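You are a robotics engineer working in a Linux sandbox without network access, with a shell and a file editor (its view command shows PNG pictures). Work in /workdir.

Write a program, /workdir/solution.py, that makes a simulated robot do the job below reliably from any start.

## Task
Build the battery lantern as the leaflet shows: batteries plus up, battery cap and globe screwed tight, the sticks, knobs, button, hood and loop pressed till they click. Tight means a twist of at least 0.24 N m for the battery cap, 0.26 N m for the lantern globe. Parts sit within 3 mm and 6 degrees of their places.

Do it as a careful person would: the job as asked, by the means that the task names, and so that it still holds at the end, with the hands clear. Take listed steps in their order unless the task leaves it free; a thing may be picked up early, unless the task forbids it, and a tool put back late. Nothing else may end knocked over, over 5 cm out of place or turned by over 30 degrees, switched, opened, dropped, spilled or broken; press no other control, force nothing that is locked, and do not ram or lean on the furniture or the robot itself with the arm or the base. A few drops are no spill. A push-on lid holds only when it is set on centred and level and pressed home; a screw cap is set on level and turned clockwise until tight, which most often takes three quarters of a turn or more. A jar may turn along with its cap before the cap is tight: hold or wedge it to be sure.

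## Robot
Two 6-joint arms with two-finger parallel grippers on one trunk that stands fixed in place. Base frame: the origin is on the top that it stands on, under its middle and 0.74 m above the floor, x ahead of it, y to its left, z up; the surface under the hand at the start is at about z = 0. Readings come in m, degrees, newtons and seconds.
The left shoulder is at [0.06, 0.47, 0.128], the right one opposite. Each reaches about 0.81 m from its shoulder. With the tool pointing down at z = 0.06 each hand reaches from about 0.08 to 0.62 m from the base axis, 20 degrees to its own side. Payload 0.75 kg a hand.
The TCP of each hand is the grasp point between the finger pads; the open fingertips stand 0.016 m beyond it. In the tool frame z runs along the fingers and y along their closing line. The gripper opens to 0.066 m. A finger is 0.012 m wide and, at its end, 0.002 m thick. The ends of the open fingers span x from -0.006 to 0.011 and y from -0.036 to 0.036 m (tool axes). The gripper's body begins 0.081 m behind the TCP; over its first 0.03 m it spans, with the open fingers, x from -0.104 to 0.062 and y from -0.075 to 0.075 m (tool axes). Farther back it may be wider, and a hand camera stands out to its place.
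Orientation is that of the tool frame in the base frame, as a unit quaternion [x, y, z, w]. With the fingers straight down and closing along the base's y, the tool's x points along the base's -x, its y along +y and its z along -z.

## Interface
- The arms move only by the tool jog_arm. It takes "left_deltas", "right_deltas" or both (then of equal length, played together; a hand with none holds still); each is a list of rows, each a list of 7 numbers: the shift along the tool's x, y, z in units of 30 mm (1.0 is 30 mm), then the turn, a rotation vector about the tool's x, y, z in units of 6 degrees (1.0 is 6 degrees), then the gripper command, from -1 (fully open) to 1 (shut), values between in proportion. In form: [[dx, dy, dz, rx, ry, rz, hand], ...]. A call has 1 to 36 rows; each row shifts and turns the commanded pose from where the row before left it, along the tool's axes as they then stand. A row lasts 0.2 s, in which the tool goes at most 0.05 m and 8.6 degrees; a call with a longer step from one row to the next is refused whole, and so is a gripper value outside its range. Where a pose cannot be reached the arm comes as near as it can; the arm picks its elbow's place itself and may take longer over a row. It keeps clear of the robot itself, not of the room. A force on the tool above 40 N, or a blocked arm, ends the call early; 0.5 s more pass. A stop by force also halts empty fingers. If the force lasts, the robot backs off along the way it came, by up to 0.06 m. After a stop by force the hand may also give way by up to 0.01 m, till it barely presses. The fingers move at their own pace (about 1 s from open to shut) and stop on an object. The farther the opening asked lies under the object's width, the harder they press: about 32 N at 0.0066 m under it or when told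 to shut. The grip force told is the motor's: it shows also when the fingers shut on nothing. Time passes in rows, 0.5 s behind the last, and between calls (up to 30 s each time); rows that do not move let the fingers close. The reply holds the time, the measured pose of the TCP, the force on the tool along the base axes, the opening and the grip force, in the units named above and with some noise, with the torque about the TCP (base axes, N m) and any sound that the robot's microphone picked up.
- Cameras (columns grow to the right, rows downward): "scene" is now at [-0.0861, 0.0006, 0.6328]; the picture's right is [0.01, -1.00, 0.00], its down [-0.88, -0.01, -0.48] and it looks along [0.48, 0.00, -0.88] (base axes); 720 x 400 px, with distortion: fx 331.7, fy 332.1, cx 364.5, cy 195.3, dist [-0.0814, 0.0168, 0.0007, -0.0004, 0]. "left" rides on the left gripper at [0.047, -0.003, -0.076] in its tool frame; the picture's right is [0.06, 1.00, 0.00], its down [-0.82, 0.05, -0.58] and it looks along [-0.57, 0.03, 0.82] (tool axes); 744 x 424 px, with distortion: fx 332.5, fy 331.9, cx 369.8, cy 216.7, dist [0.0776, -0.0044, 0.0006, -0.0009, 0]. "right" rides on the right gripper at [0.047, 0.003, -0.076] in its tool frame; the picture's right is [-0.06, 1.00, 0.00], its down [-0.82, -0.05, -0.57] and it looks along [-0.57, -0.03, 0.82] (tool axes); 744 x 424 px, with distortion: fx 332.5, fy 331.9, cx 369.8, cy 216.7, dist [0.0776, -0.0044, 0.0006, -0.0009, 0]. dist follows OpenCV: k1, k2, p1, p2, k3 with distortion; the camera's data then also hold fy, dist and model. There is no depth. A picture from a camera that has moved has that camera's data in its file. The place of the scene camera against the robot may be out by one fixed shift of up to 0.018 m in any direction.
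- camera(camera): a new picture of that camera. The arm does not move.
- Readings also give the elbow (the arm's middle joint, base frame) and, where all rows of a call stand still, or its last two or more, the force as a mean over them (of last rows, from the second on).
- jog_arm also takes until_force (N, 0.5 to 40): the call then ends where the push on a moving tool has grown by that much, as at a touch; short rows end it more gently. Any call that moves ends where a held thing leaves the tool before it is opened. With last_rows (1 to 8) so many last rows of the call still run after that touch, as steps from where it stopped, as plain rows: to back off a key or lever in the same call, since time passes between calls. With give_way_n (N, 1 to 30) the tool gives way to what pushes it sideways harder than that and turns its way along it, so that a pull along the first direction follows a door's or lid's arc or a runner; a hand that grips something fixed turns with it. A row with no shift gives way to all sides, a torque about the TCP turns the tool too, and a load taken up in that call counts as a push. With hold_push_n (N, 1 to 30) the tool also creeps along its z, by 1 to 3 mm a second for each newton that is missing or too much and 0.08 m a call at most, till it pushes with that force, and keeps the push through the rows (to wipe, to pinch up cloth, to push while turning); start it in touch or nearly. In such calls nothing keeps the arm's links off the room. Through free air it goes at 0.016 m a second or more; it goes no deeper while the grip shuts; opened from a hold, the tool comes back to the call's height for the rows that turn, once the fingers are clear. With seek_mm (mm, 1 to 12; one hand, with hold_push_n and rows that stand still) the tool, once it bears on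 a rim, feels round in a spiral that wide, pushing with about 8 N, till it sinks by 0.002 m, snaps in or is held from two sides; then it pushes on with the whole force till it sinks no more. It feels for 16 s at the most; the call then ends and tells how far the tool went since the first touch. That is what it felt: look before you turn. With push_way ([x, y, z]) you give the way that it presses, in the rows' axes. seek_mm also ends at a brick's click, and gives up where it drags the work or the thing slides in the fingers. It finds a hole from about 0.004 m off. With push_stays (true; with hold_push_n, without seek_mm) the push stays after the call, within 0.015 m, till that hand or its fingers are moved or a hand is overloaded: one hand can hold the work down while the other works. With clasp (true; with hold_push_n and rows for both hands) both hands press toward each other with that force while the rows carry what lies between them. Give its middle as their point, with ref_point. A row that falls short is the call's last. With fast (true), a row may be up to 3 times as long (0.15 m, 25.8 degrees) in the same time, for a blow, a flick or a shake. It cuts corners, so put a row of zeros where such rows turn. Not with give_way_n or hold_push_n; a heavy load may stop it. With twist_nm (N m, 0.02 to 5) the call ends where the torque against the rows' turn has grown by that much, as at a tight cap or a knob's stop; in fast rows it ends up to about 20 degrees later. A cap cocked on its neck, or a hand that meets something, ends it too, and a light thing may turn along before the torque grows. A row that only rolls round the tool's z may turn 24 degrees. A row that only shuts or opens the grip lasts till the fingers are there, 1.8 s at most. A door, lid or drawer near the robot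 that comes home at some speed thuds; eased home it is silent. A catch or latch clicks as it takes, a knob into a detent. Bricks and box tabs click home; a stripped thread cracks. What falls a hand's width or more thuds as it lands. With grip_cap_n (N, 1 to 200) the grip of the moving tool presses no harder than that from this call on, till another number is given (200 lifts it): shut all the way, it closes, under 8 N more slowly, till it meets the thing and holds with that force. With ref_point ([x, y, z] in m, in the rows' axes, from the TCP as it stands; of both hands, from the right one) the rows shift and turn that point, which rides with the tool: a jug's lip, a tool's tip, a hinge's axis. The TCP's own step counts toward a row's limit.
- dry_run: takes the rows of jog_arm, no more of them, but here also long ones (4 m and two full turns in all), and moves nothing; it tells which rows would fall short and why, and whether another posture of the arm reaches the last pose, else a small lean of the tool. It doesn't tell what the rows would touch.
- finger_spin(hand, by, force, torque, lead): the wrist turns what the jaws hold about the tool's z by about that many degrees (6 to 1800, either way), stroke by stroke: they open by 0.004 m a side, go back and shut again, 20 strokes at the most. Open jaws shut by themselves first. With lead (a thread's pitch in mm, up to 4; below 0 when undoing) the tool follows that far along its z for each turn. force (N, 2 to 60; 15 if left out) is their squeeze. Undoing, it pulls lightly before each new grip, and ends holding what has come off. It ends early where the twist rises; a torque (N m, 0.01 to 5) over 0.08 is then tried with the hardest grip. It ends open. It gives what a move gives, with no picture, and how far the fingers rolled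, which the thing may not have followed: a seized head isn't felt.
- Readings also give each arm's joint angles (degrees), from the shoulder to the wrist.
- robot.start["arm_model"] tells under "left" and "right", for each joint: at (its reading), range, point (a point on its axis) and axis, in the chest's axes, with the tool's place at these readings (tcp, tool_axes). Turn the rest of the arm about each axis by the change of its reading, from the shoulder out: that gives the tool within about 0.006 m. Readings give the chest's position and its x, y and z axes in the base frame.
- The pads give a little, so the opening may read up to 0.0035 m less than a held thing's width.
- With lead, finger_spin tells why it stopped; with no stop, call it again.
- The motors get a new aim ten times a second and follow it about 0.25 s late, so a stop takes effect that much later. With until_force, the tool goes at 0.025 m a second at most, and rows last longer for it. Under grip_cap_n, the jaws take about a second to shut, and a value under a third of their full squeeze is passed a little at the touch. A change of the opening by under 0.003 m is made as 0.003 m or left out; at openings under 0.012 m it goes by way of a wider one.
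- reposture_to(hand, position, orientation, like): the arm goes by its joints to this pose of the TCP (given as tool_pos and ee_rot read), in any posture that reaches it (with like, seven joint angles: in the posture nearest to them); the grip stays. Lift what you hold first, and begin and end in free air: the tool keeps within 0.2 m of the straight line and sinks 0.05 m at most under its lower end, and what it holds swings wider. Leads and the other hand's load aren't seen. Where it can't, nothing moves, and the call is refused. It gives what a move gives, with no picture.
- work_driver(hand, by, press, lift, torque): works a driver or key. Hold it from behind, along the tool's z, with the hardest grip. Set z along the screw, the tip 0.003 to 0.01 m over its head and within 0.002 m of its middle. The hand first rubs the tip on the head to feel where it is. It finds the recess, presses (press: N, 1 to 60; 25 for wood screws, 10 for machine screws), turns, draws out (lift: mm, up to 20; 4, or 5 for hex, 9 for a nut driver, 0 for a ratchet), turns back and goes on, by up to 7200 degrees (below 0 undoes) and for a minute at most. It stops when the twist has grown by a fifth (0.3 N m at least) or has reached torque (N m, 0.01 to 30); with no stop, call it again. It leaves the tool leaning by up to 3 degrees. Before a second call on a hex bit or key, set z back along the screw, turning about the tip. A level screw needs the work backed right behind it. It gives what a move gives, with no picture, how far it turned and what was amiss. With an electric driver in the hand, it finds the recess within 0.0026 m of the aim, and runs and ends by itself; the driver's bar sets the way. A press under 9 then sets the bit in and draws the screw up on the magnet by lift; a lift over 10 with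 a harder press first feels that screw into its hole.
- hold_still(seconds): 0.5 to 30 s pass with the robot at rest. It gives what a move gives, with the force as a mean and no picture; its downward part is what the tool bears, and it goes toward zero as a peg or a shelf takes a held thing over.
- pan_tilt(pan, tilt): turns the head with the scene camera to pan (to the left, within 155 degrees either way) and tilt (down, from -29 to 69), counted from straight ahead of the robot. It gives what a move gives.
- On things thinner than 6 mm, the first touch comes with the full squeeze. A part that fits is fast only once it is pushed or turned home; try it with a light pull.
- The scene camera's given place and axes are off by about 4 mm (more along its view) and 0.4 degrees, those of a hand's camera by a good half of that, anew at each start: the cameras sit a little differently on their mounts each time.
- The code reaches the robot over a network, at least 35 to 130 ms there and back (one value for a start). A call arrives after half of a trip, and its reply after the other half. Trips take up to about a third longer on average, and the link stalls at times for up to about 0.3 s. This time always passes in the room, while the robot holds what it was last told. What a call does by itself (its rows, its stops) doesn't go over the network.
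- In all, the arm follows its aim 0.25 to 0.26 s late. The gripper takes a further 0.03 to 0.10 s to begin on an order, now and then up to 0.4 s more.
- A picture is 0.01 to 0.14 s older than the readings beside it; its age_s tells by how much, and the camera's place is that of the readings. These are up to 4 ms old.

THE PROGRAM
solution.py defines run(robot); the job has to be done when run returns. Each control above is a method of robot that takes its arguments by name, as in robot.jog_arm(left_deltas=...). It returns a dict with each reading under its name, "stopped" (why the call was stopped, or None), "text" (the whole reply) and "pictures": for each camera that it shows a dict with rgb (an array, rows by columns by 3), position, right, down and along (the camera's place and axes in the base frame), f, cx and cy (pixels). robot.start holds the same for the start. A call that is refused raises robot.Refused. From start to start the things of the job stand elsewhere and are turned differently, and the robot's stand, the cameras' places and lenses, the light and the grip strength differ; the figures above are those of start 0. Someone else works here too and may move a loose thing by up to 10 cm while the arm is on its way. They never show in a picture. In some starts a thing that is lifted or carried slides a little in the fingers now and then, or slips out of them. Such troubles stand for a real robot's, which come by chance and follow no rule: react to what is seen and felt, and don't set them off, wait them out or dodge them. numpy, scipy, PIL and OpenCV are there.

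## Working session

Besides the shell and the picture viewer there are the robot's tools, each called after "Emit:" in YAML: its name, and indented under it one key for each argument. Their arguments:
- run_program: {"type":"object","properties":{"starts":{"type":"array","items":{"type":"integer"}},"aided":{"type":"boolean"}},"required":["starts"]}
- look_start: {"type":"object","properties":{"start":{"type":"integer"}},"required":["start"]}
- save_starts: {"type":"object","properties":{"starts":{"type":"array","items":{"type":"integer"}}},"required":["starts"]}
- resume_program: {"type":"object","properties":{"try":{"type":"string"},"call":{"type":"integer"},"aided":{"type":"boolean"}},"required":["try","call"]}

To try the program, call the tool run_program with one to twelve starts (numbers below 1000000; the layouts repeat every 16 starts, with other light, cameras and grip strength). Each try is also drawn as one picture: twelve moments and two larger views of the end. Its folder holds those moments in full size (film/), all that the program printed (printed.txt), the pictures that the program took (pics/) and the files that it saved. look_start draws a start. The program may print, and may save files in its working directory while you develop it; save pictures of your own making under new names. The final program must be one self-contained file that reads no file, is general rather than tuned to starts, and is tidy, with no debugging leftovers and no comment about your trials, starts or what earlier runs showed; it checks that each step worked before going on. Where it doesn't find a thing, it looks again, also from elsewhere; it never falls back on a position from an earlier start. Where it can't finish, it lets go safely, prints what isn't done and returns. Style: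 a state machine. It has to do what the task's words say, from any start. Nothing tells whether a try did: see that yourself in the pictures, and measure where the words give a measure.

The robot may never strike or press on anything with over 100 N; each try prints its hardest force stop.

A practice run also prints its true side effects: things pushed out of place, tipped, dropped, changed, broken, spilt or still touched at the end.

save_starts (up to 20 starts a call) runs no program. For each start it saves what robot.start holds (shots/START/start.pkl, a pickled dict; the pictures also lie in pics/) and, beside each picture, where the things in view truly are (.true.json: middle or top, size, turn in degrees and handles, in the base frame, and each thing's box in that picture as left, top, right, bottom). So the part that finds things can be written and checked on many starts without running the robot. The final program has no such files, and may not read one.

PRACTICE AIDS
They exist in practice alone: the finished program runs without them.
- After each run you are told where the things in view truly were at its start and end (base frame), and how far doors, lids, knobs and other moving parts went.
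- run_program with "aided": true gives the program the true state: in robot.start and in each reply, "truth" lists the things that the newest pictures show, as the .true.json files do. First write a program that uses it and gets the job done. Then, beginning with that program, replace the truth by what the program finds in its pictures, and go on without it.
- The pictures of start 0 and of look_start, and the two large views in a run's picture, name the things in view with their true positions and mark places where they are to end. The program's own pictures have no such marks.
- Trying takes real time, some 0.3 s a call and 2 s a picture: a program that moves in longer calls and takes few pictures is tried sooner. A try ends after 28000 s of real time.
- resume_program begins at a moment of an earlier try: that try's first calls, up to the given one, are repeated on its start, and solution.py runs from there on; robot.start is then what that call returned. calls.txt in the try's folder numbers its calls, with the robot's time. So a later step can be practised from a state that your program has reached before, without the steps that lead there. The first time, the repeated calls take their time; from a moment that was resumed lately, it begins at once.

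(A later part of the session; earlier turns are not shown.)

```bash
cd /workdir && ls && wc -l src/* && cat build.py && cat exp/dbg.py exp/x4.py
```

```text
bak
build.py
ck.py
dev_vis.py
ds.py
ed.py
exp
kin.py
lg.sh
lib.py
m_foot.py
m_parts.py
p1.py
p2.py
p3.py
pics
runs
shots
solution.py
src
st.py
start0
t1.py
t10.py
t11.py
t12.py
t13.py
t2.py
t20.py
t21.py
t22.py
t23.py
t24.py
t25.py
t26.py
t27.py
t28.py
t29.py
t3.py
t30.py
t31.py
t32.py
t33.py
t34.py
t35.py
t36.py
t37.py
t38.py
t39.py
t4.py
t40.py
t41.py
t42.py
t43.py
t44.py
t45.py
t46.py
t47.py
t48.py
t49.py
t5.py
t50.py
t51.py
t52.py
t53.py
t54.py
t55.py
t56.py
t57.py
t6.py
t60.py
t61.py
t62.py
t63.py
t64.py
t65.py
t66.py
t67.py
t7.py
t8.py
t9.py
tmp
tools.py
v.py
vis.py
xlib.py
   350 src/a_geo.py
   226 src/b_models.py
    64 src/c_arm.py
   227 src/d_motion.py
   138 src/e_space.py
    62 src/f_calibrate.py
   195 src/g_detect.py
   266 src/h_scene.py
   214 src/i_plan.py
   606 src/j_job.py
  2348 total
import glob,sys
parts=[open(f).read() for f in sorted(glob.glob('/workdir/src/*.py'))]
for f in sys.argv[1:]: parts.append(open(f).read())
open('/workdir/solution.py','w').write('\n'.join(p.rstrip('\n')+'\n' for p in parts))
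import pickle,time,sys,types,os
np.set_printoptions(suppress=True,precision=2,linewidth=200)
LOG=open('log.txt','w',buffering=1)
def show(x): return np.round(np.asarray(x)*[1e3,1e3,1e3,57.296,57.296,57.296],1)
def note(*a): print('  ',*[round(float(x),4 if abs(x)<.1 else 2) if isinstance(x,(float,np.floating)) else x for x in a],file=LOG)
NC=[0]; VIEWS=[]
class Spy:
    def __init__(s,r): s.r=r; s.start=r.start; s.Refused=r.Refused
    def __getattr__(s,n):
        def f(**a):
            r=getattr(s.r,n)(**a); NC[0]+=1
            extra=[l for l in r['text'].split('\n') if l and not l.startswith(('t:','left_','right_','chest','head','stops so','left joints','right joints'))]
            if extra and n!='camera' and (n!='dry_run' or 'short' in r['text']): print('   >>',NC[0],n,' | '.join(extra)[:260],file=LOG)
            return r
        return f
_look=Arm.look
def look(self):
    v=_look(self); VIEWS.append(dict(call=NC[0],side=self.side,frame=v.frame,tool=v.tool,width=self.width)); print('   [pic',NC[0],']',file=LOG); return v
Arm.look=look
_print=print
LOST=[]
def print(*a,**k):
    if 'is to be seen' in str(a): LOST.append(1)
    _print(*a,**k)
    if 'file' not in k: _print('!!',*a,file=LOG)
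def dump(job,state):
    t=job.table; P=lambda p:None if p is None else (p.kind.name,p.frame,p.score,p.moves,p.troubles)
    d=dict(state=state.__name__,resume=job.resume.__name__,arms=[{k:v for k,v in a.__dict__.items() if k not in('link','chain')} for a in job.arms],
      table=dict(foot=t.foot,rack=t.rack,leaflets=t.leaflets,clutter=t.clutter),lists={k:[P(p) for p in getattr(t,k)] for k in('loose','fitted','phantoms')},
      job={k:v for k,v in job.__dict__.items() if k not in('link','arms','table','arm','step','part','move','resume')},clicks=job.link.clicks,arm=job.arms.index(job.arm),
      step=job.step and STEPS.index(job.step),part=P(job.part),pi=t.loose.index(job.part) if job.part in t.loose else None,
      move=job.move and (job.arms.index(job.move.arm),job.move.grasp,job.move.opening,job.move.stop,job.move.stroke),call=NC[0])
    CK[NC[0]]=pickle.dumps(d); pickle.dump((CK,VIEWS),open('ck.pkl','wb'))
CK={}
def trace(job,state):
    print(f'{NC[0]} t={job.link.state["t"]:.0f} cpu={time.process_time():.0f} {state.__name__} {job.step.kind.name if job.step else ""}',file=LOG); dump(job,state)
    if STOP and STOP(job,state) or len(LOST)>1: raise SystemExit
STOP=None
def restore(robot,path,call):
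    d=pickle.loads(pickle.load(open(path,'rb'))[0][call]); st=pickle.load(open('/workdir/shots/0/start.pkl','rb')); real=robot.start
    robot.start={**st,**{k:v for k,v in real.items() if k!='pictures'}}; job=Job(robot); K={k.name:k for k in KINDS}; NC[0]=call
    def P(p):
        if p is None: return None
        q=Part(K[p[0]],p[1],p[2]); q.moves,q.troubles=p[3:]; return q
    for a,x in zip(job.arms,d['arms']): a.__dict__.update(x)
    job.table.__dict__.update(d['table']); job.__dict__.update(d['job']); job.link.clicks=d['clicks']
    for k,v in d['lists'].items(): setattr(job.table,k,[P(p) for p in v])
    job.arm=job.arms[d['arm']]; job.step=None if d['step'] is None else STEPS[d['step']]; job.part=P(d['part']) if d['pi'] is None else job.table.loose[d['pi']]
    job.move=d['move'] and Move(job.arms[d['move'][0]],*d['move'][1:]); job.resume=getattr(job,d.get('resume','survey'))
    if job.step and job.held is not None and job.step.kind not in (CAP,LOOP): job.held=squared(job.held)
    return job,getattr(job,d['state'])
def pick(t):
    T=lambda r,c:[float(l.split()[1]) for l in open(f'/workdir/runs/{r}/calls.txt') if l.split()[0]==str(c)][0]
    r,c=min(RESUME,key=lambda x:abs(T(*x)-t)); note('resumed',r,c,T(r,c),t); return f'/workdir/runs/{r}/ck.pkl',c
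def run(robot):
    robot=Spy(robot); job,state=(Job(robot),None) if not RESUME else restore(robot,*pick(robot.start['t']))
    try: job.run(state)
    except SystemExit: pass
    except Exception:
        import traceback; traceback.print_exc(file=LOG); _print(traceback.format_exc()[-600:])
RESUME=None
STOP=lambda job,state: job.setbacks>7
```

```bash
cd /workdir && cat src/j_job.py
```

```text
# ---------------------------------------------------------------- the job

GAZES = [(0, 62), (35, 58), (-35, 58), (0, 45)]
STROKE = 240 * DEG
TIGHT_TWIST = 0.36
PUSHES = (7, 12, 18, 24, 30, 35)
CROWNS = {RING: (0.052, 0.008), HOOD: (0.016, 0.029), LOOP: (0.007, 0.012)}
PATIENCE = 10


def parking(arm):
    return arm.joints_for(pose(DOWN, [0.3, 0.52 * np.sign(arm.chain.shoulder[1]), 0.24]))


class Job:
    """The state machine: each state does its work, checks it and returns the next state."""

    def __init__(self, robot):
        self.link = Link(robot)
        self.arms = [Arm(self.link, side) for side in ("left", "right")]
        self.table = Table(self.arms)
        self.head_shift, self.gaze, self.scent = np.zeros(3), None, np.array([0.35, 0.1, 0])
        self.arm, self.step, self.seat, self.part, self.move = self.arms[0], None, None, None, None
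        self.held = self.goal = self.lookout = None
        self.resume, self.setbacks, self.tries, self.clicks = self.start, 0, 0, 0
        self.sharpness, self.reviewed, self.tight, self.slipped = 0, False, False, False

    def run(self, state=None):
        state = state or self.start
        while state:
            trace(self, state)
            try:
                state = state()
            except (Setback, self.link.robot.Refused, ValueError, IndexError) as setback:
                print(f"Setback in {state.__name__}: {setback}")
                self.setbacks += 1
                state = self.recover if self.setbacks < PATIENCE + 4 else None
        left = [step.kind.name for step in STEPS if len(self.table.has(step.kind)) < len(step.seats)]
        print("Not done: " + ", ".join(left) if left else "The lantern is built.")

    # ---- moves and looks that the states share

    @property
    def holding(self):
        return self.held is not None and self.arm.width > max(0.3 * self.step.kind.width, self.step.kind.width - 6 * MM)

    @property
    def clicked(self):
        return self.step.fastening == "click" and self.link.clicks > self.clicks

    def near_seat(self, point, reach):
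        return np.linalg.norm((point - self.seat[:3, 3])[:2]) < reach

    def go(self, arm, joints):
        points = hand_points(max(arm.width, 0.033 * (1 - arm.grip)))
        if self.held is not None and arm is self.arm:
            points = np.vstack([points, apply(self.held, self.step.kind.points)])
        way = route(arm, joints, points, self.table.blocks())
        if way is None:
            raise Setback("no clear way")
        arm.follow(way)

    def park(self, but=None):
        for arm in self.arms:
            if arm is not but and abs(arm.joints - parking(arm)).max() > 5 * DEG:
                self.go(arm, parking(arm))

    def head_view(self, gaze=GAZES[0]):
        if gaze != self.gaze:
            self.link.call("pan_tilt", pan=gaze[0], tilt=gaze[1])
            self.gaze = gaze
        view = self.link.view("scene")
        view.frame = shifted(view.frame, self.head_shift)
        return view

    def peer(self, arm, point, distance, near, solids=(), pitches=(-40, -25, -10, 5, 20)):
        """A hand's view of a point, from a roomy posture near the given one from which nothing hides it."""
        self.park(but=arm)
        tools = viewing_tools(arm, point, (distance, distance + 0.03), pitches, 18, 22 * DEG)
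        joints = arm.joints_for(tools)
        costs = strain(arm, joints, hand_points(0.066), self.table.blocks()) + 3 * np.nan_to_num(((joints - near) ** 2).sum(1))
        best = [index for index in np.argsort(costs)[:24] if np.isfinite(costs[index])]
        probes = point + circle(0.008, 0, 6)
        best.sort(key=lambda index: costs[index] + 12 * hidden(probes, (tools[index] @ arm.mount)[:3, 3], solids).mean())
        for index in best[:8]:
            if arm.reaches([raised(arm, joints[index], 0.14), joints[index]]):
                arm.grip = -1.0
                self.go(arm, joints[index])
                return arm.look()
        return None

    def see_held(self, view, widely=False):
        """Measures how the part sits in the fingers, if it shows about as plainly as before; returns how plainly."""
        kind, guess = self.step.kind, view.tool @ self.held
        fit = Fit(kind.shape, view, guess, grip_spread(view.tool, guess, 2, 3))
        if widely and fit.quality < max(kind.sharpness, 0.85 * self.sharpness):
            pads = apply(view.tool, PAD)
            tilted = [pose(turn(view.tool[:3, 1] * angle * DEG), pads) @ shifted(guess, -pads) for angle in range(-24, 25, 8)]
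            fits = [Fit(kind.shape, view, frame, grip_spread(view.tool, frame, 6, 6), search=20) for frame in tilted]
            fit = max([fit] + [other for other in fits if other.quality > fit.quality + 0.1], key=lambda fit: fit.quality)
        note("held", fit.quality, fit.count, show(change_between(inverse(view.tool) @ fit.frame, self.held)), self.arm.width)
        if fit.quality > (0.3 if widely else 0.72 * self.sharpness):
            self.held = inverse(view.tool) @ fit.frame
        return fit.quality

    def see_seat(self, view, with_part=False):
        """Where the seat is in this view, by the lantern as far as it is built, and if wanted by the part that sits on it."""
        shape, screens = self.table.lantern_shape(self.seat), view.screens
        if with_part:
            shape.join(self.step.kind.shape, inverse(self.seat) @ self.part.frame)
        view.screens = screens + self.table.solids(self.part if with_part else None)
        view.screens += [] if self.held is None else self.step.kind.shape.placed(view.tool @ self.held)
        fit = Fit(shape, view, self.seat, spread([1.8, 1.8, 0.3], 0.25), scales=(6, 4, 3, 2, 1.5, 1, 1))
        note("seat", fit.quality, fit.count, show(change_between(fit.frame, self.seat)), np.sqrt(np.diag(fit.covariance))[:3] * 1e3)
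        if fit.quality < 0.34 and fit.count > 100:
            moved = Fit(shape, view, self.seat, spread([12, 12, 2], [2, 2, 6]), search=70, scales=(8, 8, 6, 5, 4, 3, 2, 1.5, 1, 1))
            note("moved", moved.quality, moved.count, show(change_between(moved.frame, self.seat)))
            change = change_between(moved.frame, self.seat) * [1, 1, 0, 0, 0, 1]
            if moved.quality > max(0.34, fit.quality + 0.12) and np.linalg.norm(change * [1, 1, 1, 1, 1, 0.06]) > 5 * MM:
                self.table.foot, self.seat = nudged(self.seat, change) @ inverse(self.seat) @ self.table.foot, nudged(self.seat, change)
                raise Setback("the lantern has moved")
        view.screens = screens
        return fit.frame if fit.quality > 0.25 else self.seat

    def see_fitted(self, view):
        """The part's frame relative to its seat, or None if it is not seen there."""
        step, kind, seat = self.step, self.step.kind, self.see_seat(view)
        view.screens = view.screens + self.table.lantern_shape(seat).placed(seat)
        turns = spins(24)[:8] if kind is CAP else spins(18)[:9] if kind is LOOP else spins(1)
        levels = [[pose(None, UP * height) @ spin for height in heights for spin in turns]
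                  for heights in ({0, step.proud}, {step.proud / 2, step.proud, step.clear})]
        cocked = spins(8 * (kind in (RING, REFLECTOR, HOOD))).reshape(-1, 4, 4) @ pose(turn([0, 15 * DEG, 0]), [3 * MM, 0, 0.7 * step.clear])
        fit = None
        for guesses, covariance in ((levels[0], spread([1.5, 1.5, 2], [1.5, 1.5, 10])), (levels[1] + list(cocked), spread(4, [7, 7, 10]))):
            if fit is None or fit.quality < kind.sharpness:
                fits = [Fit(kind.shape, view, seat @ guess, covariance, scales=(6, 4, 3, 2, 1, 1)) for guess in guesses]
                fit = max([other for other in fits if fit is None or other.quality > fit.quality + 0.1], key=lambda fit: fit.quality, default=fit)
        note("measured", fit.quality, fit.count, show(change_between(fit.frame, seat)))
        return inverse(seat) @ fit.frame if fit.quality > kind.sharpness * (1.05 if self.slipped else 0.8) and fit.count > 20 else None

    def place_of(self, height):
        """The tool's frame that holds the part at a height over its seat."""
        return shifted(self.goal, UP * height)

    def miss(self, goal, point):
        """How far a point of the tool is beside and over the place that it has in a goal frame."""
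        shift = apply(self.arm.tool, point) - apply(goal, point)
        return np.linalg.norm(shift[:2]), shift[2]

    def bear_down(self, goal, point, forces=PUSHES):
        """Presses harder and harder until the part clicks or the hand strays, and then eases off without pulling."""
        for force in forces:
            aside, over = self.miss(goal, point)
            if self.clicked or aside > 4.5 * MM or over < -(3 + force / 6) * MM or not self.arm.press(shifted(goal, UP * over), -force * UP, point):
                break
            note("push", force, show(change_between(self.arm.tool @ pose(None, point), goal @ pose(None, point))), self.arm.read("force"))
        self.arm.press(self.arm.tool, -2 * UP, point)

    def hover(self, tools, opening, height, twist=0):
        """Brings the better arm to a height over one of some tool frames, given relative to the seat, from which it can also
        twist about the seat; returns that frame as seen from there."""
        blocks, ends = self.table.blocks(self.part), np.array([self.seat @ pose(turn(UP * angle)) @ tools for angle in (0, twist)])
        costs = np.array([efforts(arm, ends, opening, blocks, height).max(0) + 2 * (arm is not self.arm) for arm in self.arms])
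        if not np.isfinite(costs.min()):
            raise Setback(f"no hand can stand over the {self.step.kind.name}")
        side, index = np.unravel_index(costs.argmin(), costs.shape)
        arm = self.arm = self.arms[side]
        self.park(but=arm)
        arm.open_to(0.066)
        self.go(arm, arm.joints_for(shifted(self.seat @ tools[index], UP * height)))
        tool = self.see_seat(arm.look(), with_part=True) @ tools[index]
        arm.settle(shifted(tool, UP * height), 1.2 * MM, 4 * MM, tries=3)
        return tool

    def let_go(self, width, top):
        """Opens the fingers and lifts their tips over a height, and on until they have room to open all the way."""
        arm, self.held = self.arm, None
        arm.open_to(width)
        skin = apply(arm.tool, np.vstack([hand_points(opening) for opening in np.linspace(width, 0.066, 4)]))
        lifts = max(top - skin[:, 2].min(), 0) + np.arange(0.012, 0.08, 0.004)
        spare = clearance(skin + lifts[:, None, None] * UP, self.table.blocks(self.part)).min(1)
        arm.rise(lifts[np.minimum(spare, 0.008).argmax()])

    # ---- getting ready

    def start(self):
        for arm in self.arms:
            arm.grip = -1.0
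            arm.follow([raised(arm, arm.joints, 0.24, 0.3)])
            arm.untangle(parking(arm))
            arm.follow([parking(arm)])
        return self.find_foot

    def find_foot(self):
        for gaze in GAZES:
            view = self.head_view(gaze)
            for found in Chart(view, body_screens(self.arms)).candidates(FOOT)[:1]:
                fit = Fit(FOOT.shape, view, found.frame, spread(10, [0.4, 0.4, 3]), scales=(3, 2, 1.5, 1, 1))
                if found.score > 0.45 and fit.quality > 0.4:
                    self.head_shift = self.head_shift - UP * fit.frame[2, 3]
                    self.table.foot = pose(turn(UP * heading(fit.frame[:3, 0])), fit.frame[:3, 3] * [1, 1, 0])
                    view = self.head_view()
                    self.table.furnish(view)
                    self.table.survey(view)
                    self.resume = self.calibrate
                    return self.calibrate
        raise Setback("the lantern's foot is not in view")

    def calibrate(self):
        foot, sightings = self.table.foot, {arm: [] for arm in self.arms}
        for arm, seen in sightings.items():
            self.arm, views = arm, []
            postures = calibration_postures(arm, foot, self.table.blocks())
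            for joints in postures:
                self.go(arm, joints)
                views.append(arm.look())
                fit = Fit(FOOT.shape, views[-1], foot, spread(10, 3), search=80 if len(seen) < 3 else 25, scales=(8, 6, 5, 4, 3, 2, 1.5, 1, 1))
                if fit.quality > 0.45:
                    seen.append((views[-1].motors, inverse(views[-1].frame) @ fit.frame))
                if len(views) in (1, len(postures)):
                    fit_mount(arm, views)
                foot = fit_flaws(sightings, foot)
            self.park()
            note("calibrated", len(seen), arm.flaws / DEG, foot[:3, 3])
            if len(seen) < 4:
                raise Setback("the hand's camera does not find the foot")
        shift = (foot - self.table.foot)[:3, 3]
        self.head_shift = self.head_shift + shift
        self.table.shift(shift)
        self.table.foot, self.resume = foot, self.survey
        return self.choose

    def choose(self):
        self.step = next((step for step in STEPS if len(self.table.has(step.kind)) < len(step.seats)), None)
        if self.step is None:
            return self.finish
        self.seat, self.part, self.setbacks = next_seat(self.table, self.step), None, 0
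        return self.survey

    # ---- finding and taking a part

    def wanted(self):
        """The loose part of the step's kind that has given the least trouble."""
        return min((part for part in self.table.loose if part.kind is self.step.kind),
                   key=lambda part: part.troubles - part.score, default=None)

    def survey(self):
        self.park()
        self.table.survey(self.head_view())
        return self.inspect if self.wanted() else self.search

    def search(self):
        """Looks for a part that the head does not see: with the head turned, then with the hands."""
        table = self.table
        for gaze in GAZES[1:3]:
            chart = table.chart(self.head_view(gaze))
            chart.crop()
            table.track(chart, np.inf)
            table.discover(chart, table.phantoms, 0.55)
            if self.wanted():
                return self.inspect
        spots = [np.array([x, y, 0]) for x in (0.06, 0.22, 0.38, 0.54) for y in np.linspace(-0.5, 0.5, 6)] + [table.foot[:3, 3]]
        for spot in [self.scent] + sorted(spots, key=lambda spot: np.linalg.norm(spot - self.scent)):
            self.arm = table.nearest_arm(spot)
            near = self.arm.joints_for(pose(DOWN, [0.3, spot[1], 0.2])) + [0, 0, 0, 0, 0, (0, 1.5, -1.5)[self.setbacks % 3]]
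            view = self.peer(self.arm, spot, 0.28, near, table.screens())
            if view:
                chart = table.chart(view, self.arm, middle=spot, half=(0.3, 0.3))
                chart.crop()
                table.track(chart, np.inf)
                table.discover(chart, [part for part in table.phantoms if part.troubles > 1], 0.5)
                if self.setbacks and not self.wanted():
                    table.hunt(self.step.kind, view, self.arm, spot)
< truncated lines 275-351 >
...abs(arm.width + 1.2 * MM - kind.width) > min(3 * MM, 0.6 * kind.width):
            self.let_go(self.move.opening, apply(part.frame, kind.points)[:, 2].max())
            raise Setback(f"the fingers missed the {kind.name}")
        self.held, self.resume = clamped(kind, inverse(arm.tool) @ part.frame), self.survey
        self.table.loose.remove(part)
        arm.rise(0.035)
        self.lookout, self.sharpness, self.tries = arm.joints, 0, 0
        self.clicks, self.tight, self.slipped = self.link.clicks, False, False
        return self.review

    def review(self):
        """Sees how the part sits in the fingers, against the plain table."""
        self.reviewed = self.sharpness > 0
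        if self.reviewed:
            self.go(self.arm, self.lookout)
        self.sharpness = self.see_held(self.arm.look(), widely=True)
        if not self.holding:
            raise Setback(f"the {self.step.kind.name} is not in the fingers")
        if self.sharpness < self.step.kind.sharpness - 0.3 and self.move.stop is None:
            raise Setback(f"the {self.step.kind.name} does not sit in the fingers as it should")
        return self.aim if self.move.stop is None else self.put_down

    def laying_tool(self):
        """A tool frame that leaves the held part on the bare table: in a usual rest if that can be, else leaning, else in any rest."""
        arm, kind, blocks = self.arm, self.step.kind, self.table.blocks()
        usual = list(table_rests(kind, free_spots(self.table, self.part, [arm.tool[:3, 3]])))
        usual[:0] = [] if self.move.stop is None else [self.move.stop[None]]
        roomy = free_spots(self.table, self.part, [home_ground(arm)], 4)
        others = [np.concatenate([pose(None, spot) @ kind.placings(rest) for spot in roomy]) for rest, _ in kind.rests]
        tipping = [(lean, gap, others[:1]) for lean, gap in ((30, 0), (40, 0), (50, 8), (54, 27)) if kind is REFLECTOR]
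        for lean, gap, choices in [(0, 0, usual), (0, 4, usual), (8, 0, usual), (20, 4, usual), *tipping, (0, 0, others), (20, 4, others), (45, 10, others)]:
            for rests in choices:
                tools = pose(None, UP * gap * MM) @ np.vstack([laying_tools(kind, self.held, rests, way * DEG) for way in {lean, -lean}])
                costs = efforts(arm, tools, kind.opening, blocks, 0.03, 0.45) + whims(self.part.moves, len(tools))
                for index in np.argsort(costs)[:4]:
                    if np.isfinite(costs[index]) and arm.reaches(arm.joints_for(np.array([shifted(tools[index], UP * 0.03), tools[index]]))):
                        note("laying", lean, gap, costs[index], (tools[index] @ self.held)[2, 2])
                        return tools[index]
        raise Setback(f"no place to put the {kind.name} down")

    def put_down(self):
        """Leaves the held part on the table, for a new grip."""
        arm, part, tool = self.arm, self.part, self.laying_tool()
        self.go(arm, arm.joints_for(shifted(tool, UP * 0.022)))
        if arm.lower(shifted(tool, UP * 5 * MM), stride=9 * MM):
            arm.lower(shifted(tool, -UP * 1.5 * MM))
        part.frame, part.moves, part.troubles, part.score = tool @ self.held, part.moves + 1, 0, 1
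        part.frame = settled(part)
        note("put down", show(change_between(arm.tool, tool)), part.middle)
        self.table.loose.append(part)
        self.let_go(part.kind.opening, apply(part.frame, part.kind.points)[:, 2].max())
        self.setbacks += part.moves > 5
        return self.survey if self.setbacks < PATIENCE else self.finish

    # ---- fitting it

    def aim(self):
        """Brings the part over its seat and measures both in one picture."""
        arm, step, blocks = self.arm, self.step, self.table.blocks()
        for leans in ((0,), (-3, 3)):
            tools = np.vstack([self.seat @ step.turns @ pose(turn(self.held[1, :3] * lean * DEG)) @ inverse(self.held) for lean in leans])
            costs = efforts(arm, pose(None, UP * step.proud) @ tools, step.opening, blocks, step.clear - step.proud + 0.012, 0.3)
            if np.isfinite(costs.min()):
                break
        else:
            raise Setback(f"the {step.kind.name} cannot be set on in this grip")
        self.goal, planned = tools[costs.argmin()], self.held
        posts = np.array([shifted(self.place_of(step.clear + 0.012), self.goal[:3, 1] * side * step.peek) for side in (-1, 1)])
        post = posts[efforts(arm, posts, arm.width, blocks, 0, 1).argmin()]
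        self.go(arm, arm.joints_for(post))
        arm.settle(post, 2 * MM, 2 * MM, tries=2)
        view = arm.look()
        if self.see_held(view) < 0.72 * self.sharpness and not self.reviewed:
            return self.review
        target = self.see_seat(view) @ inverse(self.seat) @ self.goal @ planned
        self.goal = follower(self.goal @ self.held, target) @ self.goal
        if step.peek:
            arm.slide(self.place_of(step.clear + 0.012))
        return self.hook if step.fastening == "hook" else self.insert

    def insert(self):
        """Lowers the part into its seat; where it meets a rim, it is lifted and tried again, and at last it feels its way."""
        arm, step, bottom = self.arm, self.step, self.held[:3, 3]
        for feeling in (False, False, step.kind is not STICK or self.tries > 0):
            arm.slide(self.place_of(step.clear + 4.5 * MM))
            arm.settle(self.place_of(step.clear + 4.5 * MM), 0.7 * MM, 2 * MM, bottom, tries=3)
            note("over seat", show(change_between(arm.tool @ self.held, self.goal @ self.held)), arm.droop / DEG)
            stages = ((step.clear - 3 * MM, 2.5 * MM), (step.home + 4 * MM, 8 * MM), (step.proud - 1.5 * MM, 2.5 * MM))
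            if not all(arm.lower(self.place_of(height), bottom, stride) for height, stride in stages):
                if feeling and self.miss(self.goal, bottom)[1] > step.home:
                    arm.seek(7)
                    arm.lower(self.place_of(step.proud - 1.5 * MM), bottom)
            note("set on", feeling, show(change_between(arm.tool @ self.held, self.goal @ self.held)), arm.read("force"))
            aside, over = self.miss(self.goal, bottom)
            if aside < 3.5 * MM and over < step.home or self.clicked:
                return self.push if step.fastening == "click" and step.kind is not LOOP else self.release
        return self.back_off

    def back_off(self):
        """Lifts the part out again, for a new look at it."""
        self.arm.rise(max(self.step.clear + 0.012 - self.miss(self.goal, self.held[:3, 3])[1], 0.005))
        self.tries += 1
        if self.tries > 2:
            raise Setback(f"the {self.step.kind.name} does not go in")
        return self.review

    def hook(self):
        """Hooks the ring's low, far side over the neck, draws it up to the neck, and lowers and levels it there."""
        arm, middle, away = self.arm, self.held[:3, 3], -unit(self.goal[:3, 1] * [1, 1, 0])
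        tool = self.place_of(self.step.clear)
        arm.slide(shifted(tool, UP * 8 * MM + away * 2 * MM))
        arm.settle(shifted(tool, UP * 8 * MM + away * 2 * MM), point=middle)
        arm.slide(shifted(tool, -UP * 2 * MM + away * 2 * MM), touching=True)
        for sink in np.arange(3, 12, 1.5) * MM:
            arm.press(shifted(tool, -UP * sink), -2 * UP - 1.5 * away, middle)
            shift = apply(arm.tool, middle) - apply(tool, middle)
            note("hooked", show(change_between(arm.tool @ self.held, self.goal @ self.held)), arm.read("force"))
            if shift[2] > -6 * MM and shift @ away > 0.7 * MM:
                note("drawn again")
                arm.press(tool, -2.5 * away, middle)
            elif shift[2] < -6 * MM or arm.read("force")[2] > 5:
                break
        pads = apply(arm.tool, PAD)
        arm.slide(pose(turn(np.cross(away, UP) * 4 * DEG), pads + 0.8 * MM * (UP + away)) @ shifted(arm.tool, -pads), touching=True)
        note("levelled", show(change_between(arm.tool @ self.held, self.goal @ self.held)), arm.read("force"))
        return self.release

    def push(self):
        """Presses the part home in the fingers. One that neither clicks nor slides in them is not in its seat."""
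        self.bear_down(self.goal, self.held[:3, 3])
        aside, over = self.miss(self.goal, self.held[:3, 3])
        note("eased", aside * 1e3, over * 1e3, self.arm.read("force"))
        return self.release if self.clicked or aside < 4.5 * MM and (over < 0 or self.tries > 0) else self.back_off

    def release(self):
        step, self.resume = self.step, self.presume
        self.let_go(step.opening, self.seat[2, 3] + step.proud + step.kind.height)
        return self.presume

    def presume(self):
        """Takes the part to be on its seat, until a look shows otherwise."""
        self.part.frame, self.tries, self.resume = shifted(self.seat, UP * self.step.proud), 0, self.examine
        self.table.loose = [part for part in self.table.loose if part is not self.part] + [self.part]
        return self.examine

    def examine(self):
        """Sees how the part sits on the lantern, if need be also from the side, and what it still needs."""
        arm, step, kind = self.arm, self.step, self.step.kind
        arm.open_to(0.066)
        for sideways in (False, True):
            view = self.peer(arm, apply(self.seat, kind.middle), 0.15 + kind.height / 3, arm.joints, pitches=(-10, -25)) if sideways else arm.look()
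            seen = self.see_fitted(view) if view else None
            if seen is not None:
                self.part.frame = self.seat @ seen
                aside, over, lean = np.linalg.norm(seen[:2, 3]), seen[2, 3], lean_of(seen)
                done = step.fastening in ("drop", "hook") or self.tight or self.tries > 2
                if done and aside < 3 * MM and over < 4 * MM and lean < 6 * DEG:
                    return self.record
                if aside < 3.5 * MM and over < step.home + 2 * MM and self.tries <= 2 and not self.clicked and (sideways or not done):
                    self.tries += 1
                    return self.screw if step.fastening == "screw" else self.poke
            if self.clicked:
                return self.record
        if seen is None:
            self.table.loose.remove(self.part)
        self.resume, self.scent = self.survey, self.seat[:3, 3] * [1, 1, 0]
        raise Setback(f"the {kind.name} is not in its seat")

    def poke(self):
        """Presses the part home with the fingertips; the loop is first turned across the foot."""
        step, kind = self.step, self.step.kind
        opening, crown = CROWNS.get(kind, (0, kind.height))
        sitting = inverse(self.seat) @ self.part.frame
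        over, yaw = max(sitting[2, 3], step.proud), (heading(sitting[:3, 0]) + np.pi / 2) % np.pi - np.pi / 2
        leans = [pose(lean, UP * crown - lean @ TIPS) for lean in (turn([0, pitch * DEG, 0]) @ DOWN for pitch in range(-20, 21, 10))]
        turns = pose(turn(UP * yaw)) @ spins(4)[1::2] if kind is LOOP else spins(24)
        height = over + kind.height - crown + 0.014
        tool = self.hover((turns[:, None] @ leans).reshape(-1, 4, 4), max(opening, 0.012), height, -yaw * (kind is LOOP))
        arm = self.arm
        arm.open_to(opening + 0.02 * (kind is LOOP))
        arm.lower(shifted(tool, UP * (over + 4 * MM)), TIPS, 6 * MM)
        if kind is LOOP:
            arm.open_to(opening)
            tool = pose(turn(-UP * yaw), apply(tool, TIPS)) @ shifted(tool, -apply(tool, TIPS))
            arm.slide(shifted(tool, UP * (over + 4 * MM)))
        if not arm.lower(shifted(tool, -UP * 4 * MM), TIPS) and self.miss(tool, TIPS)[1] < over + 5 * MM:
            if kind is LOOP:
                arm.open_to(0)
            self.bear_down(tool, TIPS, PUSHES if step.fastening == "click" else PUSHES[:1])
        note("poked", show(change_between(arm.tool, tool)))
        self.let_go(opening + 0.02 * (kind is LOOP), self.seat[2, 3] + over + kind.height)
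        return self.examine

    def screw(self):
        """Runs the part down its thread in long strokes and then twists it tight, with the hand set on its axis for each go."""
        step, turned, stops, free = self.step, 0, 0, True
        over = step.proud if self.tries == 1 else np.clip(self.part.frame[2, 3] - self.seat[2, 3], 0, step.proud)
        tool = self.hover(spins(24) @ pose(DOWN, UP * (step.kind.height - 0.014 + over)), 0.066, 0.038)
        arm = self.arm
        arm.slide(tool)
        while stops < 2 and turned < 1600 * DEG:
            joints = arm.joints_for(shifted(tool, -UP * min(LEAD * turned / (2 * np.pi), over)))
            joints[5] = -STROKE / 2 * free
            arm.follow([joints])
            arm.settle(arm.chain.forward(joints), tries=4)
            if free:
                free = arm.twirl(STROKE) and turned < 3 * STROKE
                turned += arm.joints[5] - joints[5]
                note("twirl", (arm.joints[5] - joints[5]) / DEG, show(change_between(arm.tool, tool)), arm.read("torque"))
            else:
                reply = self.link.call("finger_spin", hand=arm.side, by=200, lead=LEAD / MM, torque=TIGHT_TWIST)
                note("spin", reply["fingers rolled"], reply["strokes"], show(change_between(arm.tool, tool)), arm.width)
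                arm.forget()
                arm.open_to(0.066)
                turned += reply["fingers rolled"] * DEG
                stops = stops + 1 if "twist" in reply["text"] else 0
        self.tight = stops == 2
        self.let_go(0.066, self.seat[2, 3] + step.kind.height)
        return self.examine

    def record(self):
        """Counts the part as fitted."""
        part, fastening = self.part, self.step.fastening
        if fastening == "click" and not self.clicked or fastening == "screw" and not self.tight:
            print(f"The {part.kind.name} is in its seat, but it was not felt to {'click' if fastening == 'click' else 'tighten'}.")
        spin = heading((inverse(self.seat) @ part.frame)[:3, 0]) if part.kind is CAP else 0
        part.frame = inverse(self.table.foot) @ self.seat @ pose(turn(UP * spin))
        self.table.loose.remove(part)
        self.table.fitted.append(part)
        self.resume = self.survey
        return self.choose

    # ---- endings

    def recover(self):
        """Gets the hand free and, if it still holds a part, leaves that on the table."""
        arm = self.arm
        if self.holding:
            arm.rise(0.03)
            self.move.stop = None
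            return self.put_down
        if self.held is not None:
            self.held, self.slipped, self.scent = None, True, arm.tool[:3, 3] * [1, 1, 0]
            self.resume = self.presume if self.near_seat(self.scent, 0.07) else self.survey
        arm.open_to(min(arm.width + 0.008, 0.066))
        arm.rise(0.05)
        arm.untangle(parking(arm))
        return self.resume if self.setbacks < PATIENCE else self.finish

    def finish(self):
        self.park()
        return None


def run(robot):
    Job(robot).run()
```

```bash
cd /workdir && sed -n 272,354p src/j_job.py; cat src/d_motion.py
```

```text
                table.discover(chart, [part for part in table.phantoms if part.troubles > 1], 0.5)
                if self.setbacks and not self.wanted():
                    table.hunt(self.step.kind, view, self.arm, spot)
                if self.wanted():
                    return self.inspect
        self.resume = self.presume if self.part and self.near_seat(self.scent, 0.07) else self.survey
        raise Setback(f"no {self.step.kind.name} is to be seen")

    def inspect(self):
        """Looks at the part from close by, with the arm that is likely to take it."""
        part = self.part = self.wanted()
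        guesses = moves(self.table, self.step, part, self.seat, 1)
        self.arm = guesses[0].arm if guesses else self.table.nearest_arm(part.middle)
        near = self.arm.joints_for(part.frame @ guesses[0].grasp) if guesses else self.arm.joints
        solids = self.table.solids(part) + self.table.screens()
        for _ in range(2):
            view = self.peer(self.arm, part.middle, 0.15 + part.kind.height / 3, near, solids)
            if view and self.table.confirm(part, view, self.arm, fallen=self.setbacks > 0 or part.moves > 0):
                return self.plan
            near = near + [0, 0, 0, 0, 0, -1.6 * np.sign(near[5])]
        note("not there", part.kind.name, part.middle, part.score)
        self.table.reject(part)
        return self.survey

    def plan(self):
        """Picks a way to the seat or, where there is none or it keeps failing, a way out of the place where the part is."""
        table, part = self.table, self.part
        planners = [lambda table, part: moves(table, self.step, part, self.seat), makeshifts, shoves]
        for move in (move for planner in planners[::-1 if part.troubles % 4 == 3 else 1] for move in planner(table, part)):
            grasp = part.frame @ move.grasp
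            inward = unit((move.arm.chain.shoulder - grasp[:3, 3]) * [1, 1, 0])
            if move.arm.reaches(move.arm.joints_for(np.array([shifted(grasp, shift) for shift in (UP * 0.05, 0, inward * 8 * MM - UP * 5 * MM)]))):
                self.move, self.arm = move, move.arm
                note("plan", move.arm.side, "pitch", np.arctan2(move.grasp[2, 0], -move.grasp[2, 2]) / DEG, "open", move.opening, "at", part.middle, part.lying, None if move.stop is None else move.stop[:3, 3], move.stroke)
                self.park(but=self.arm)
                return self.approach
        part.troubles += 1
        raise Setback(f"no way to take the {part.kind.name}")

    def approach(self):
        """Brings the fingers down to the part, after a last look from right over it."""
        arm, part, kind = self.arm, self.part, self.step.kind
        opening, tool = self.move.opening, part.frame @ self.move.grasp
        self.resume = self.presume if self.near_seat(part.middle, 0.012) else self.survey
        over = apply(part.frame, kind.points)[:, 2].max() - apply(tool, hand_points(opening))[:, 2].min() + 0.01
        arm.grip = 1 - opening / 0.033
        self.go(arm, arm.joints_for(shifted(tool, UP * over)))
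        arm.settle(shifted(tool, UP * over), 1.5 * MM, 3 * MM, tries=2)
        view = arm.look()
        view.screens += self.table.solids(part)
        fit = max((Fit(kind.shape, view, part.frame, resting_spread(part, 3), search=reach) for reach in (0, 25)), key=lambda fit: fit.quality)
        note("hover", fit.quality, fit.count, show(change_between(fit.frame, part.frame)), fit.frame[:3, 3] * 1e3)
        part.troubles += 1
        if fit.quality < kind.sharpness - 0.17 and fit.count > 15:
            raise Setback(f"the {kind.name} is no longer there")
        tool, part.frame = follower(part.frame, fit.frame) @ tool, fit.frame if kind is BATTERY else right_way_round(kind, fit.frame, view)
        if part.frame[:3, 2] @ fit.frame[:3, 2] < 0:
            return self.plan
        arm.settle(shifted(tool, UP * over), 2 * MM, 4 * MM, tries=2)
        if not arm.lower(shifted(tool, UP * 2 * MM), stride=10 * MM) and arm.tool[2, 3] > tool[2, 3] + 4 * MM:
            raise Setback("something is in the fingers' way")
        arm.settle(tool, 1 * MM, 1.2 * MM, tries=3)
        note("at grasp", show(change_between(arm.tool, tool)), arm.droop / DEG)
        return self.take if self.move.stroke is None else self.shove

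    def shove(self):
        arm, part = self.arm, self.part
        arm.slide(shifted(arm.tool, self.move.stroke), 0.1, touching=True)
        note("shoved", arm.tool[:3, 3], arm.read("force"))
        part.frame, part.troubles = shifted(part.frame, unit(self.move.stroke) * SHOVE), 0
        arm.slide(shifted(arm.tool, -unit(self.move.stroke) * 4 * MM), touching=True)
        arm.rise(0.05)
        self.setbacks += 1
        return self.survey if self.setbacks < PATIENCE else self.finish

    def take(self):
        arm, part, kind = self.arm, self.part, self.step.kind
        arm.open_to(0)
        note("width", arm.width)
        if abs(arm.width + 1.2 * MM - kind.width) > min(3 * MM, 0.6 * kind.width):
            self.let_go(self.move.opening, apply(part.frame, kind.points)[:, 2].max())
            raise Setback(f"the fingers missed the {kind.name}")
        self.held, self.resume = clamped(kind, inverse(arm.tool) @ part.frame), self.survey

class Setback(Exception):
    """Something did not go as planned."""


class Overload(Setback):
    """The force on the tool, or a blocked arm, has ended a move."""


class Link:
    """The robot's controls, with the newest readings and the number of clicks heard, less those that came undone."""

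    def __init__(self, robot):
        self.robot, self.state, self.clicks = robot, robot.start, 0

    def call(self, control, **arguments):
        self.state = getattr(self.robot, control)(**arguments)
        for sound in re.findall("snap|click|pop", " ".join(re.findall("heard:.*", self.state["text"]))):
            self.clicks += -1 if sound == "pop" else 1
        return self.state

    def view(self, camera):
        return View(self.robot.camera(camera=camera)["pictures"][camera])


class Arm:
    """One arm with soft joints. Motor angles are as read; joint angles and tool frames are the true ones, as far as the
    flaws are known: an offset for each joint, and the sag of shoulder, elbow and wrist under the arm's weight.
    """

    PLAY = np.array([0.22, 0.65, 0.45, 0.15, 0.15, 0.3]) * DEG
    DROOP = np.array([0, 0.4, -0.2, 0, 0.1, 0]) * DEG
    FINE = np.array([0.05, 0.12, 0.12, 0.1, 0.1, 0.3]) * DEG
    STIFFNESS = np.array([92, 330, 260, 49, 86, 30])

    def __init__(self, link, side):
        self.link, self.side = link, side
        self.chain = Chain(link.state, side)
        self.flaws = np.zeros(9)
        self.mount = self.told_mount = inverse(self.read_tool) @ View(link.state["pictures"][side]).frame
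        self.pictures = 1
        self.grip = 1 - self.width / 0.033
        self.forget()

    def read(self, name):
        return np.array(self.link.state[f"{self.side}_{name}"], float)

    @property
    def width(self):
        return min(float(self.read("width")), 0.066)

    @property
    def read_tool(self):
        return pose(Rotation.from_quat(self.read("ee_rot")).as_matrix(), self.read("tool_pos"))

    @property
    def motors(self):
        return self.chain.backward(self.read_tool)

    @property
    def joints(self):
        return self.motors + self.bend(self.motors, self.flaws)

    @property
    def tool(self):
        return self.chain.forward(self.joints)

    def bend(self, motors, flaws):
        return flaws[:6] + self.chain.weight(motors) * np.r_[0, flaws[6:9], flaws[8], 0]

    def tool_at(self, motors, flaws):
        return self.chain.forward(motors + self.bend(motors, flaws))

    def motors_for(self, joints):
        return joints - self.bend(joints - self.flaws[:6], self.flaws)

    def joints_for(self, tools):
        return self.chain.backward(tools)

    def look(self):
        """A picture of the hand's camera, placed by the calibrated arm and screened by its fingers."""
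        view = self.link.view(self.side)
        self.pictures += 1
        self.told_mount = nudged(self.told_mount, change_between(inverse(self.read_tool) @ view.frame, self.told_mount) / self.pictures)
        view.motors = self.chain.backward(view.frame @ inverse(self.told_mount))
        view.tool = self.tool_at(view.motors, self.flaws)
        view.frame, view.screens = view.tool @ self.mount, finger_screens(self.width, view.tool)
        return view

    def forget(self):
        """Takes the command to be where the arm is."""
        self.aim, self.droop = self.motors, self.DROOP.copy()

    def jog(self, rows, **options):
        """Sends rows; tells whether the command went all the way."""
        reply = self.link.call("jog_arm", **{f"{self.side}_deltas": rows}, **options)
        short = "out of reach" in reply["text"]
        if reply["stopped"] or short:
            self.forget()
        if reply["stopped"]:
            raise (Setback if "left the tool" in reply["stopped"] else Overload)(reply["stopped"])
        return not short

    def rows(self, aims, pace):
        """The rows that lead the command through the given motor angles."""
        passed = [self.aim]
        for aim in aims:
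            frames = self.chain.forward(np.linspace(passed[-1], aim, 9))
            steps = np.array([change_between(after, before) for before, after in zip(frames, frames[1:])])
            count = 8 * (np.linalg.norm(steps.reshape(8, 2, 3), axis=2) / [0.047, 8.2 * DEG]).max() / pace
            passed += list(np.linspace(passed[-1], aim, max(1, int(np.ceil(count))) + 1)[1:])
        frames = self.chain.forward(np.array(passed))
        steps = [inverse(before) @ after for before, after in zip(frames, frames[1:])]
        return [[*(step[:3, 3] / 0.03).tolist(), *(turn_of(step[:3, :3]) / (6 * DEG)).tolist(), self.grip] for step in steps]

    def reaches(self, path):
        """Whether the robot would follow the way through some joint angles."""
        reply = self.link.robot.dry_run(**{f"{self.side}_deltas": self.rows(self.motors_for(np.array(path)), 3)[:36]})
        return not any("fall short" in name for name in reply)

    def send(self, aims, pace, **options):
        """Leads the command through motor angles; tells whether it got there."""
        rows = self.rows(aims, pace)
        if not all(self.jog(rows[first:first + 36], **options) for first in range(0, len(rows), 36)):
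            return False
        self.aim = aims[-1]
        return True

    def follow(self, path, pace=1.0, learn=0.7):
        """Goes through joint angles, leading each joint by its play, and rests in the middle of the play."""
        if np.isnan(path).any():
            raise Setback("the way leads out of reach")
        goal, aims, ways = self.motors, [], np.zeros(6)
        for motors in self.motors_for(np.array(path)):
            moving = abs(motors - goal) > self.FINE
            ways, goal = np.where(moving, np.sign(motors - goal), ways), np.where(moving, motors, goal)
            aims.append(goal + ways * self.PLAY - self.droop)
        if self.send(aims + [aims[-1], goal - self.droop], pace):
            self.droop += learn * (self.motors - goal)
            if abs(self.droop - self.DROOP).max() > 2.5 * DEG:
                note("rebased", self.droop / DEG)
                self.aim, self.droop = self.aim + self.droop - self.DROOP, self.DROOP.copy()

    def line(self, goal, step=0.015):
        """Joint angles along the straight way to a tool frame."""
        here = self.tool
        change = change_between(goal, here)
        count = int(np.linalg.norm(change[:3]) / step + np.linalg.norm(change[3:]) / 0.15) + 1
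        return self.joints_for(np.array([nudged(here, change * (index + 1) / count) for index in range(count)]))

    def slide(self, goal, pace=0.5, touching=False):
        self.follow(self.line(goal), pace, 0 if touching else 0.7)

    def rise(self, height):
        """Goes straight up, as far as that keeps the elbow bent."""
        goal = shifted(self.tool, UP * height)
        for _ in range(3):
            path = self.line(goal, 0.008)
            path = path[path[:, 2] > self.chain.crook + 12 * DEG]
            if len(path):
                self.follow(path, 0.5)
            if not len(path) or self.tool[2, 3] > self.chain.forward(path[-1])[2, 3] - 6 * MM:
                return
            note("rise short", (goal[2, 3] - self.tool[2, 3]) * 1e3)

    def settle(self, goal, across=0.8 * MM, along=1.5 * MM, point=PAD, tries=6):
        """Corrects the tool's place until a point of the tool is near enough to where it should be."""
        for _ in range(tries):
            miss = apply(self.tool, point) - apply(goal, point)
            if np.linalg.norm(miss[:2]) < across and abs(miss[2]) < along:
                return
            self.follow([self.joints_for(goal)])

    def lower(self, goal, point=PAD, stride=2.5 * MM):
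        """Goes down to a tool frame in strides, each aimed anew; tells whether it got there without meeting anything."""
        free, stalls = self.read("force")[2], 0
        height = apply(self.tool, point)[2] - apply(goal, point)[2]
        while height > 0.7 * MM and stalls < 3:
            droop = self.droop.copy()
            self.follow([self.joints_for(shifted(goal, UP * max(height - stride, 0)))])
            before, height = height, apply(self.tool, point)[2] - apply(goal, point)[2]
            stalls = stalls + 1 if before - height < 0.4 * MM else 0
            note("   v", show(change_between(self.tool @ pose(None, point), goal @ pose(None, point)))[:3], self.read("force"))
            if self.read("force")[2] > free + 3.5:
                self.droop = droop
                return False
        return stalls < 3

    def seek(self, force):
        """Feels round for a hole under the held part, and pushes it in."""
        self.link.call("jog_arm", **{f"{self.side}_deltas": [[0] * 6 + [self.grip]] * 3}, hold_push_n=force, seek_mm=4,
                       push_way=(-self.read_tool[2, :3]).tolist())
        self.forget()

    def untangle(self, joints):
        """Goes to a posture by the robot's own means if the elbow or the wrist has folded over."""
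        if abs(np.delete(self.read("joint angles"), 2) * self.chain.senses * DEG - self.motors).max() > 8 * DEG:
            tool, like = self.chain.forward(joints), np.insert(joints * self.chain.senses / DEG, 2, 0)
            note("untangle", self.read("joint angles"), self.motors / DEG)
            self.link.call("reposture_to", hand=self.side, position=tool[:3, 3].tolist(), like=like.tolist(),
                           orientation=Rotation.from_matrix(tool[:3, :3]).as_quat().tolist())
            self.forget()

    def open_to(self, width, **options):
        self.grip = float(np.clip(1 - width / 0.033, -1, 1))
        self.jog([[0] * 6 + [self.grip]], **options)

    def twirl(self, angle):
        """Takes a screw top lightly, runs it down its thread by an angle and lets go; tells whether it turned freely."""
        sunk = self.joints_for(shifted(self.tool, -UP * LEAD * angle / (2 * np.pi)))
        try:
            self.open_to(0, grip_cap_n=7.5)
            return self.send([self.aim + sunk - self.joints + [0, 0, 0, 0, 0, angle]], 1, twist_nm=0.1)
        except Overload:
            return False
        finally:
            self.open_to(0.066, grip_cap_n=200)

    def press(self, goal, force, point=PAD):
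        """Aims so far beyond a tool frame that the joints' springs give a force at a point; tells whether the robot bore it."""
        joints = self.joints_for(goal)
        torques = self.chain.jacobian(joints).T @ np.r_[force, np.cross(goal[:3, :3] @ point, force)]
        wind = torques / self.STIFFNESS
        try:
            return self.send([self.motors_for(joints) + wind + np.clip(2 * wind, -self.PLAY, self.PLAY) - self.droop] * 2, 0.15)
        except Overload:
            return False
```

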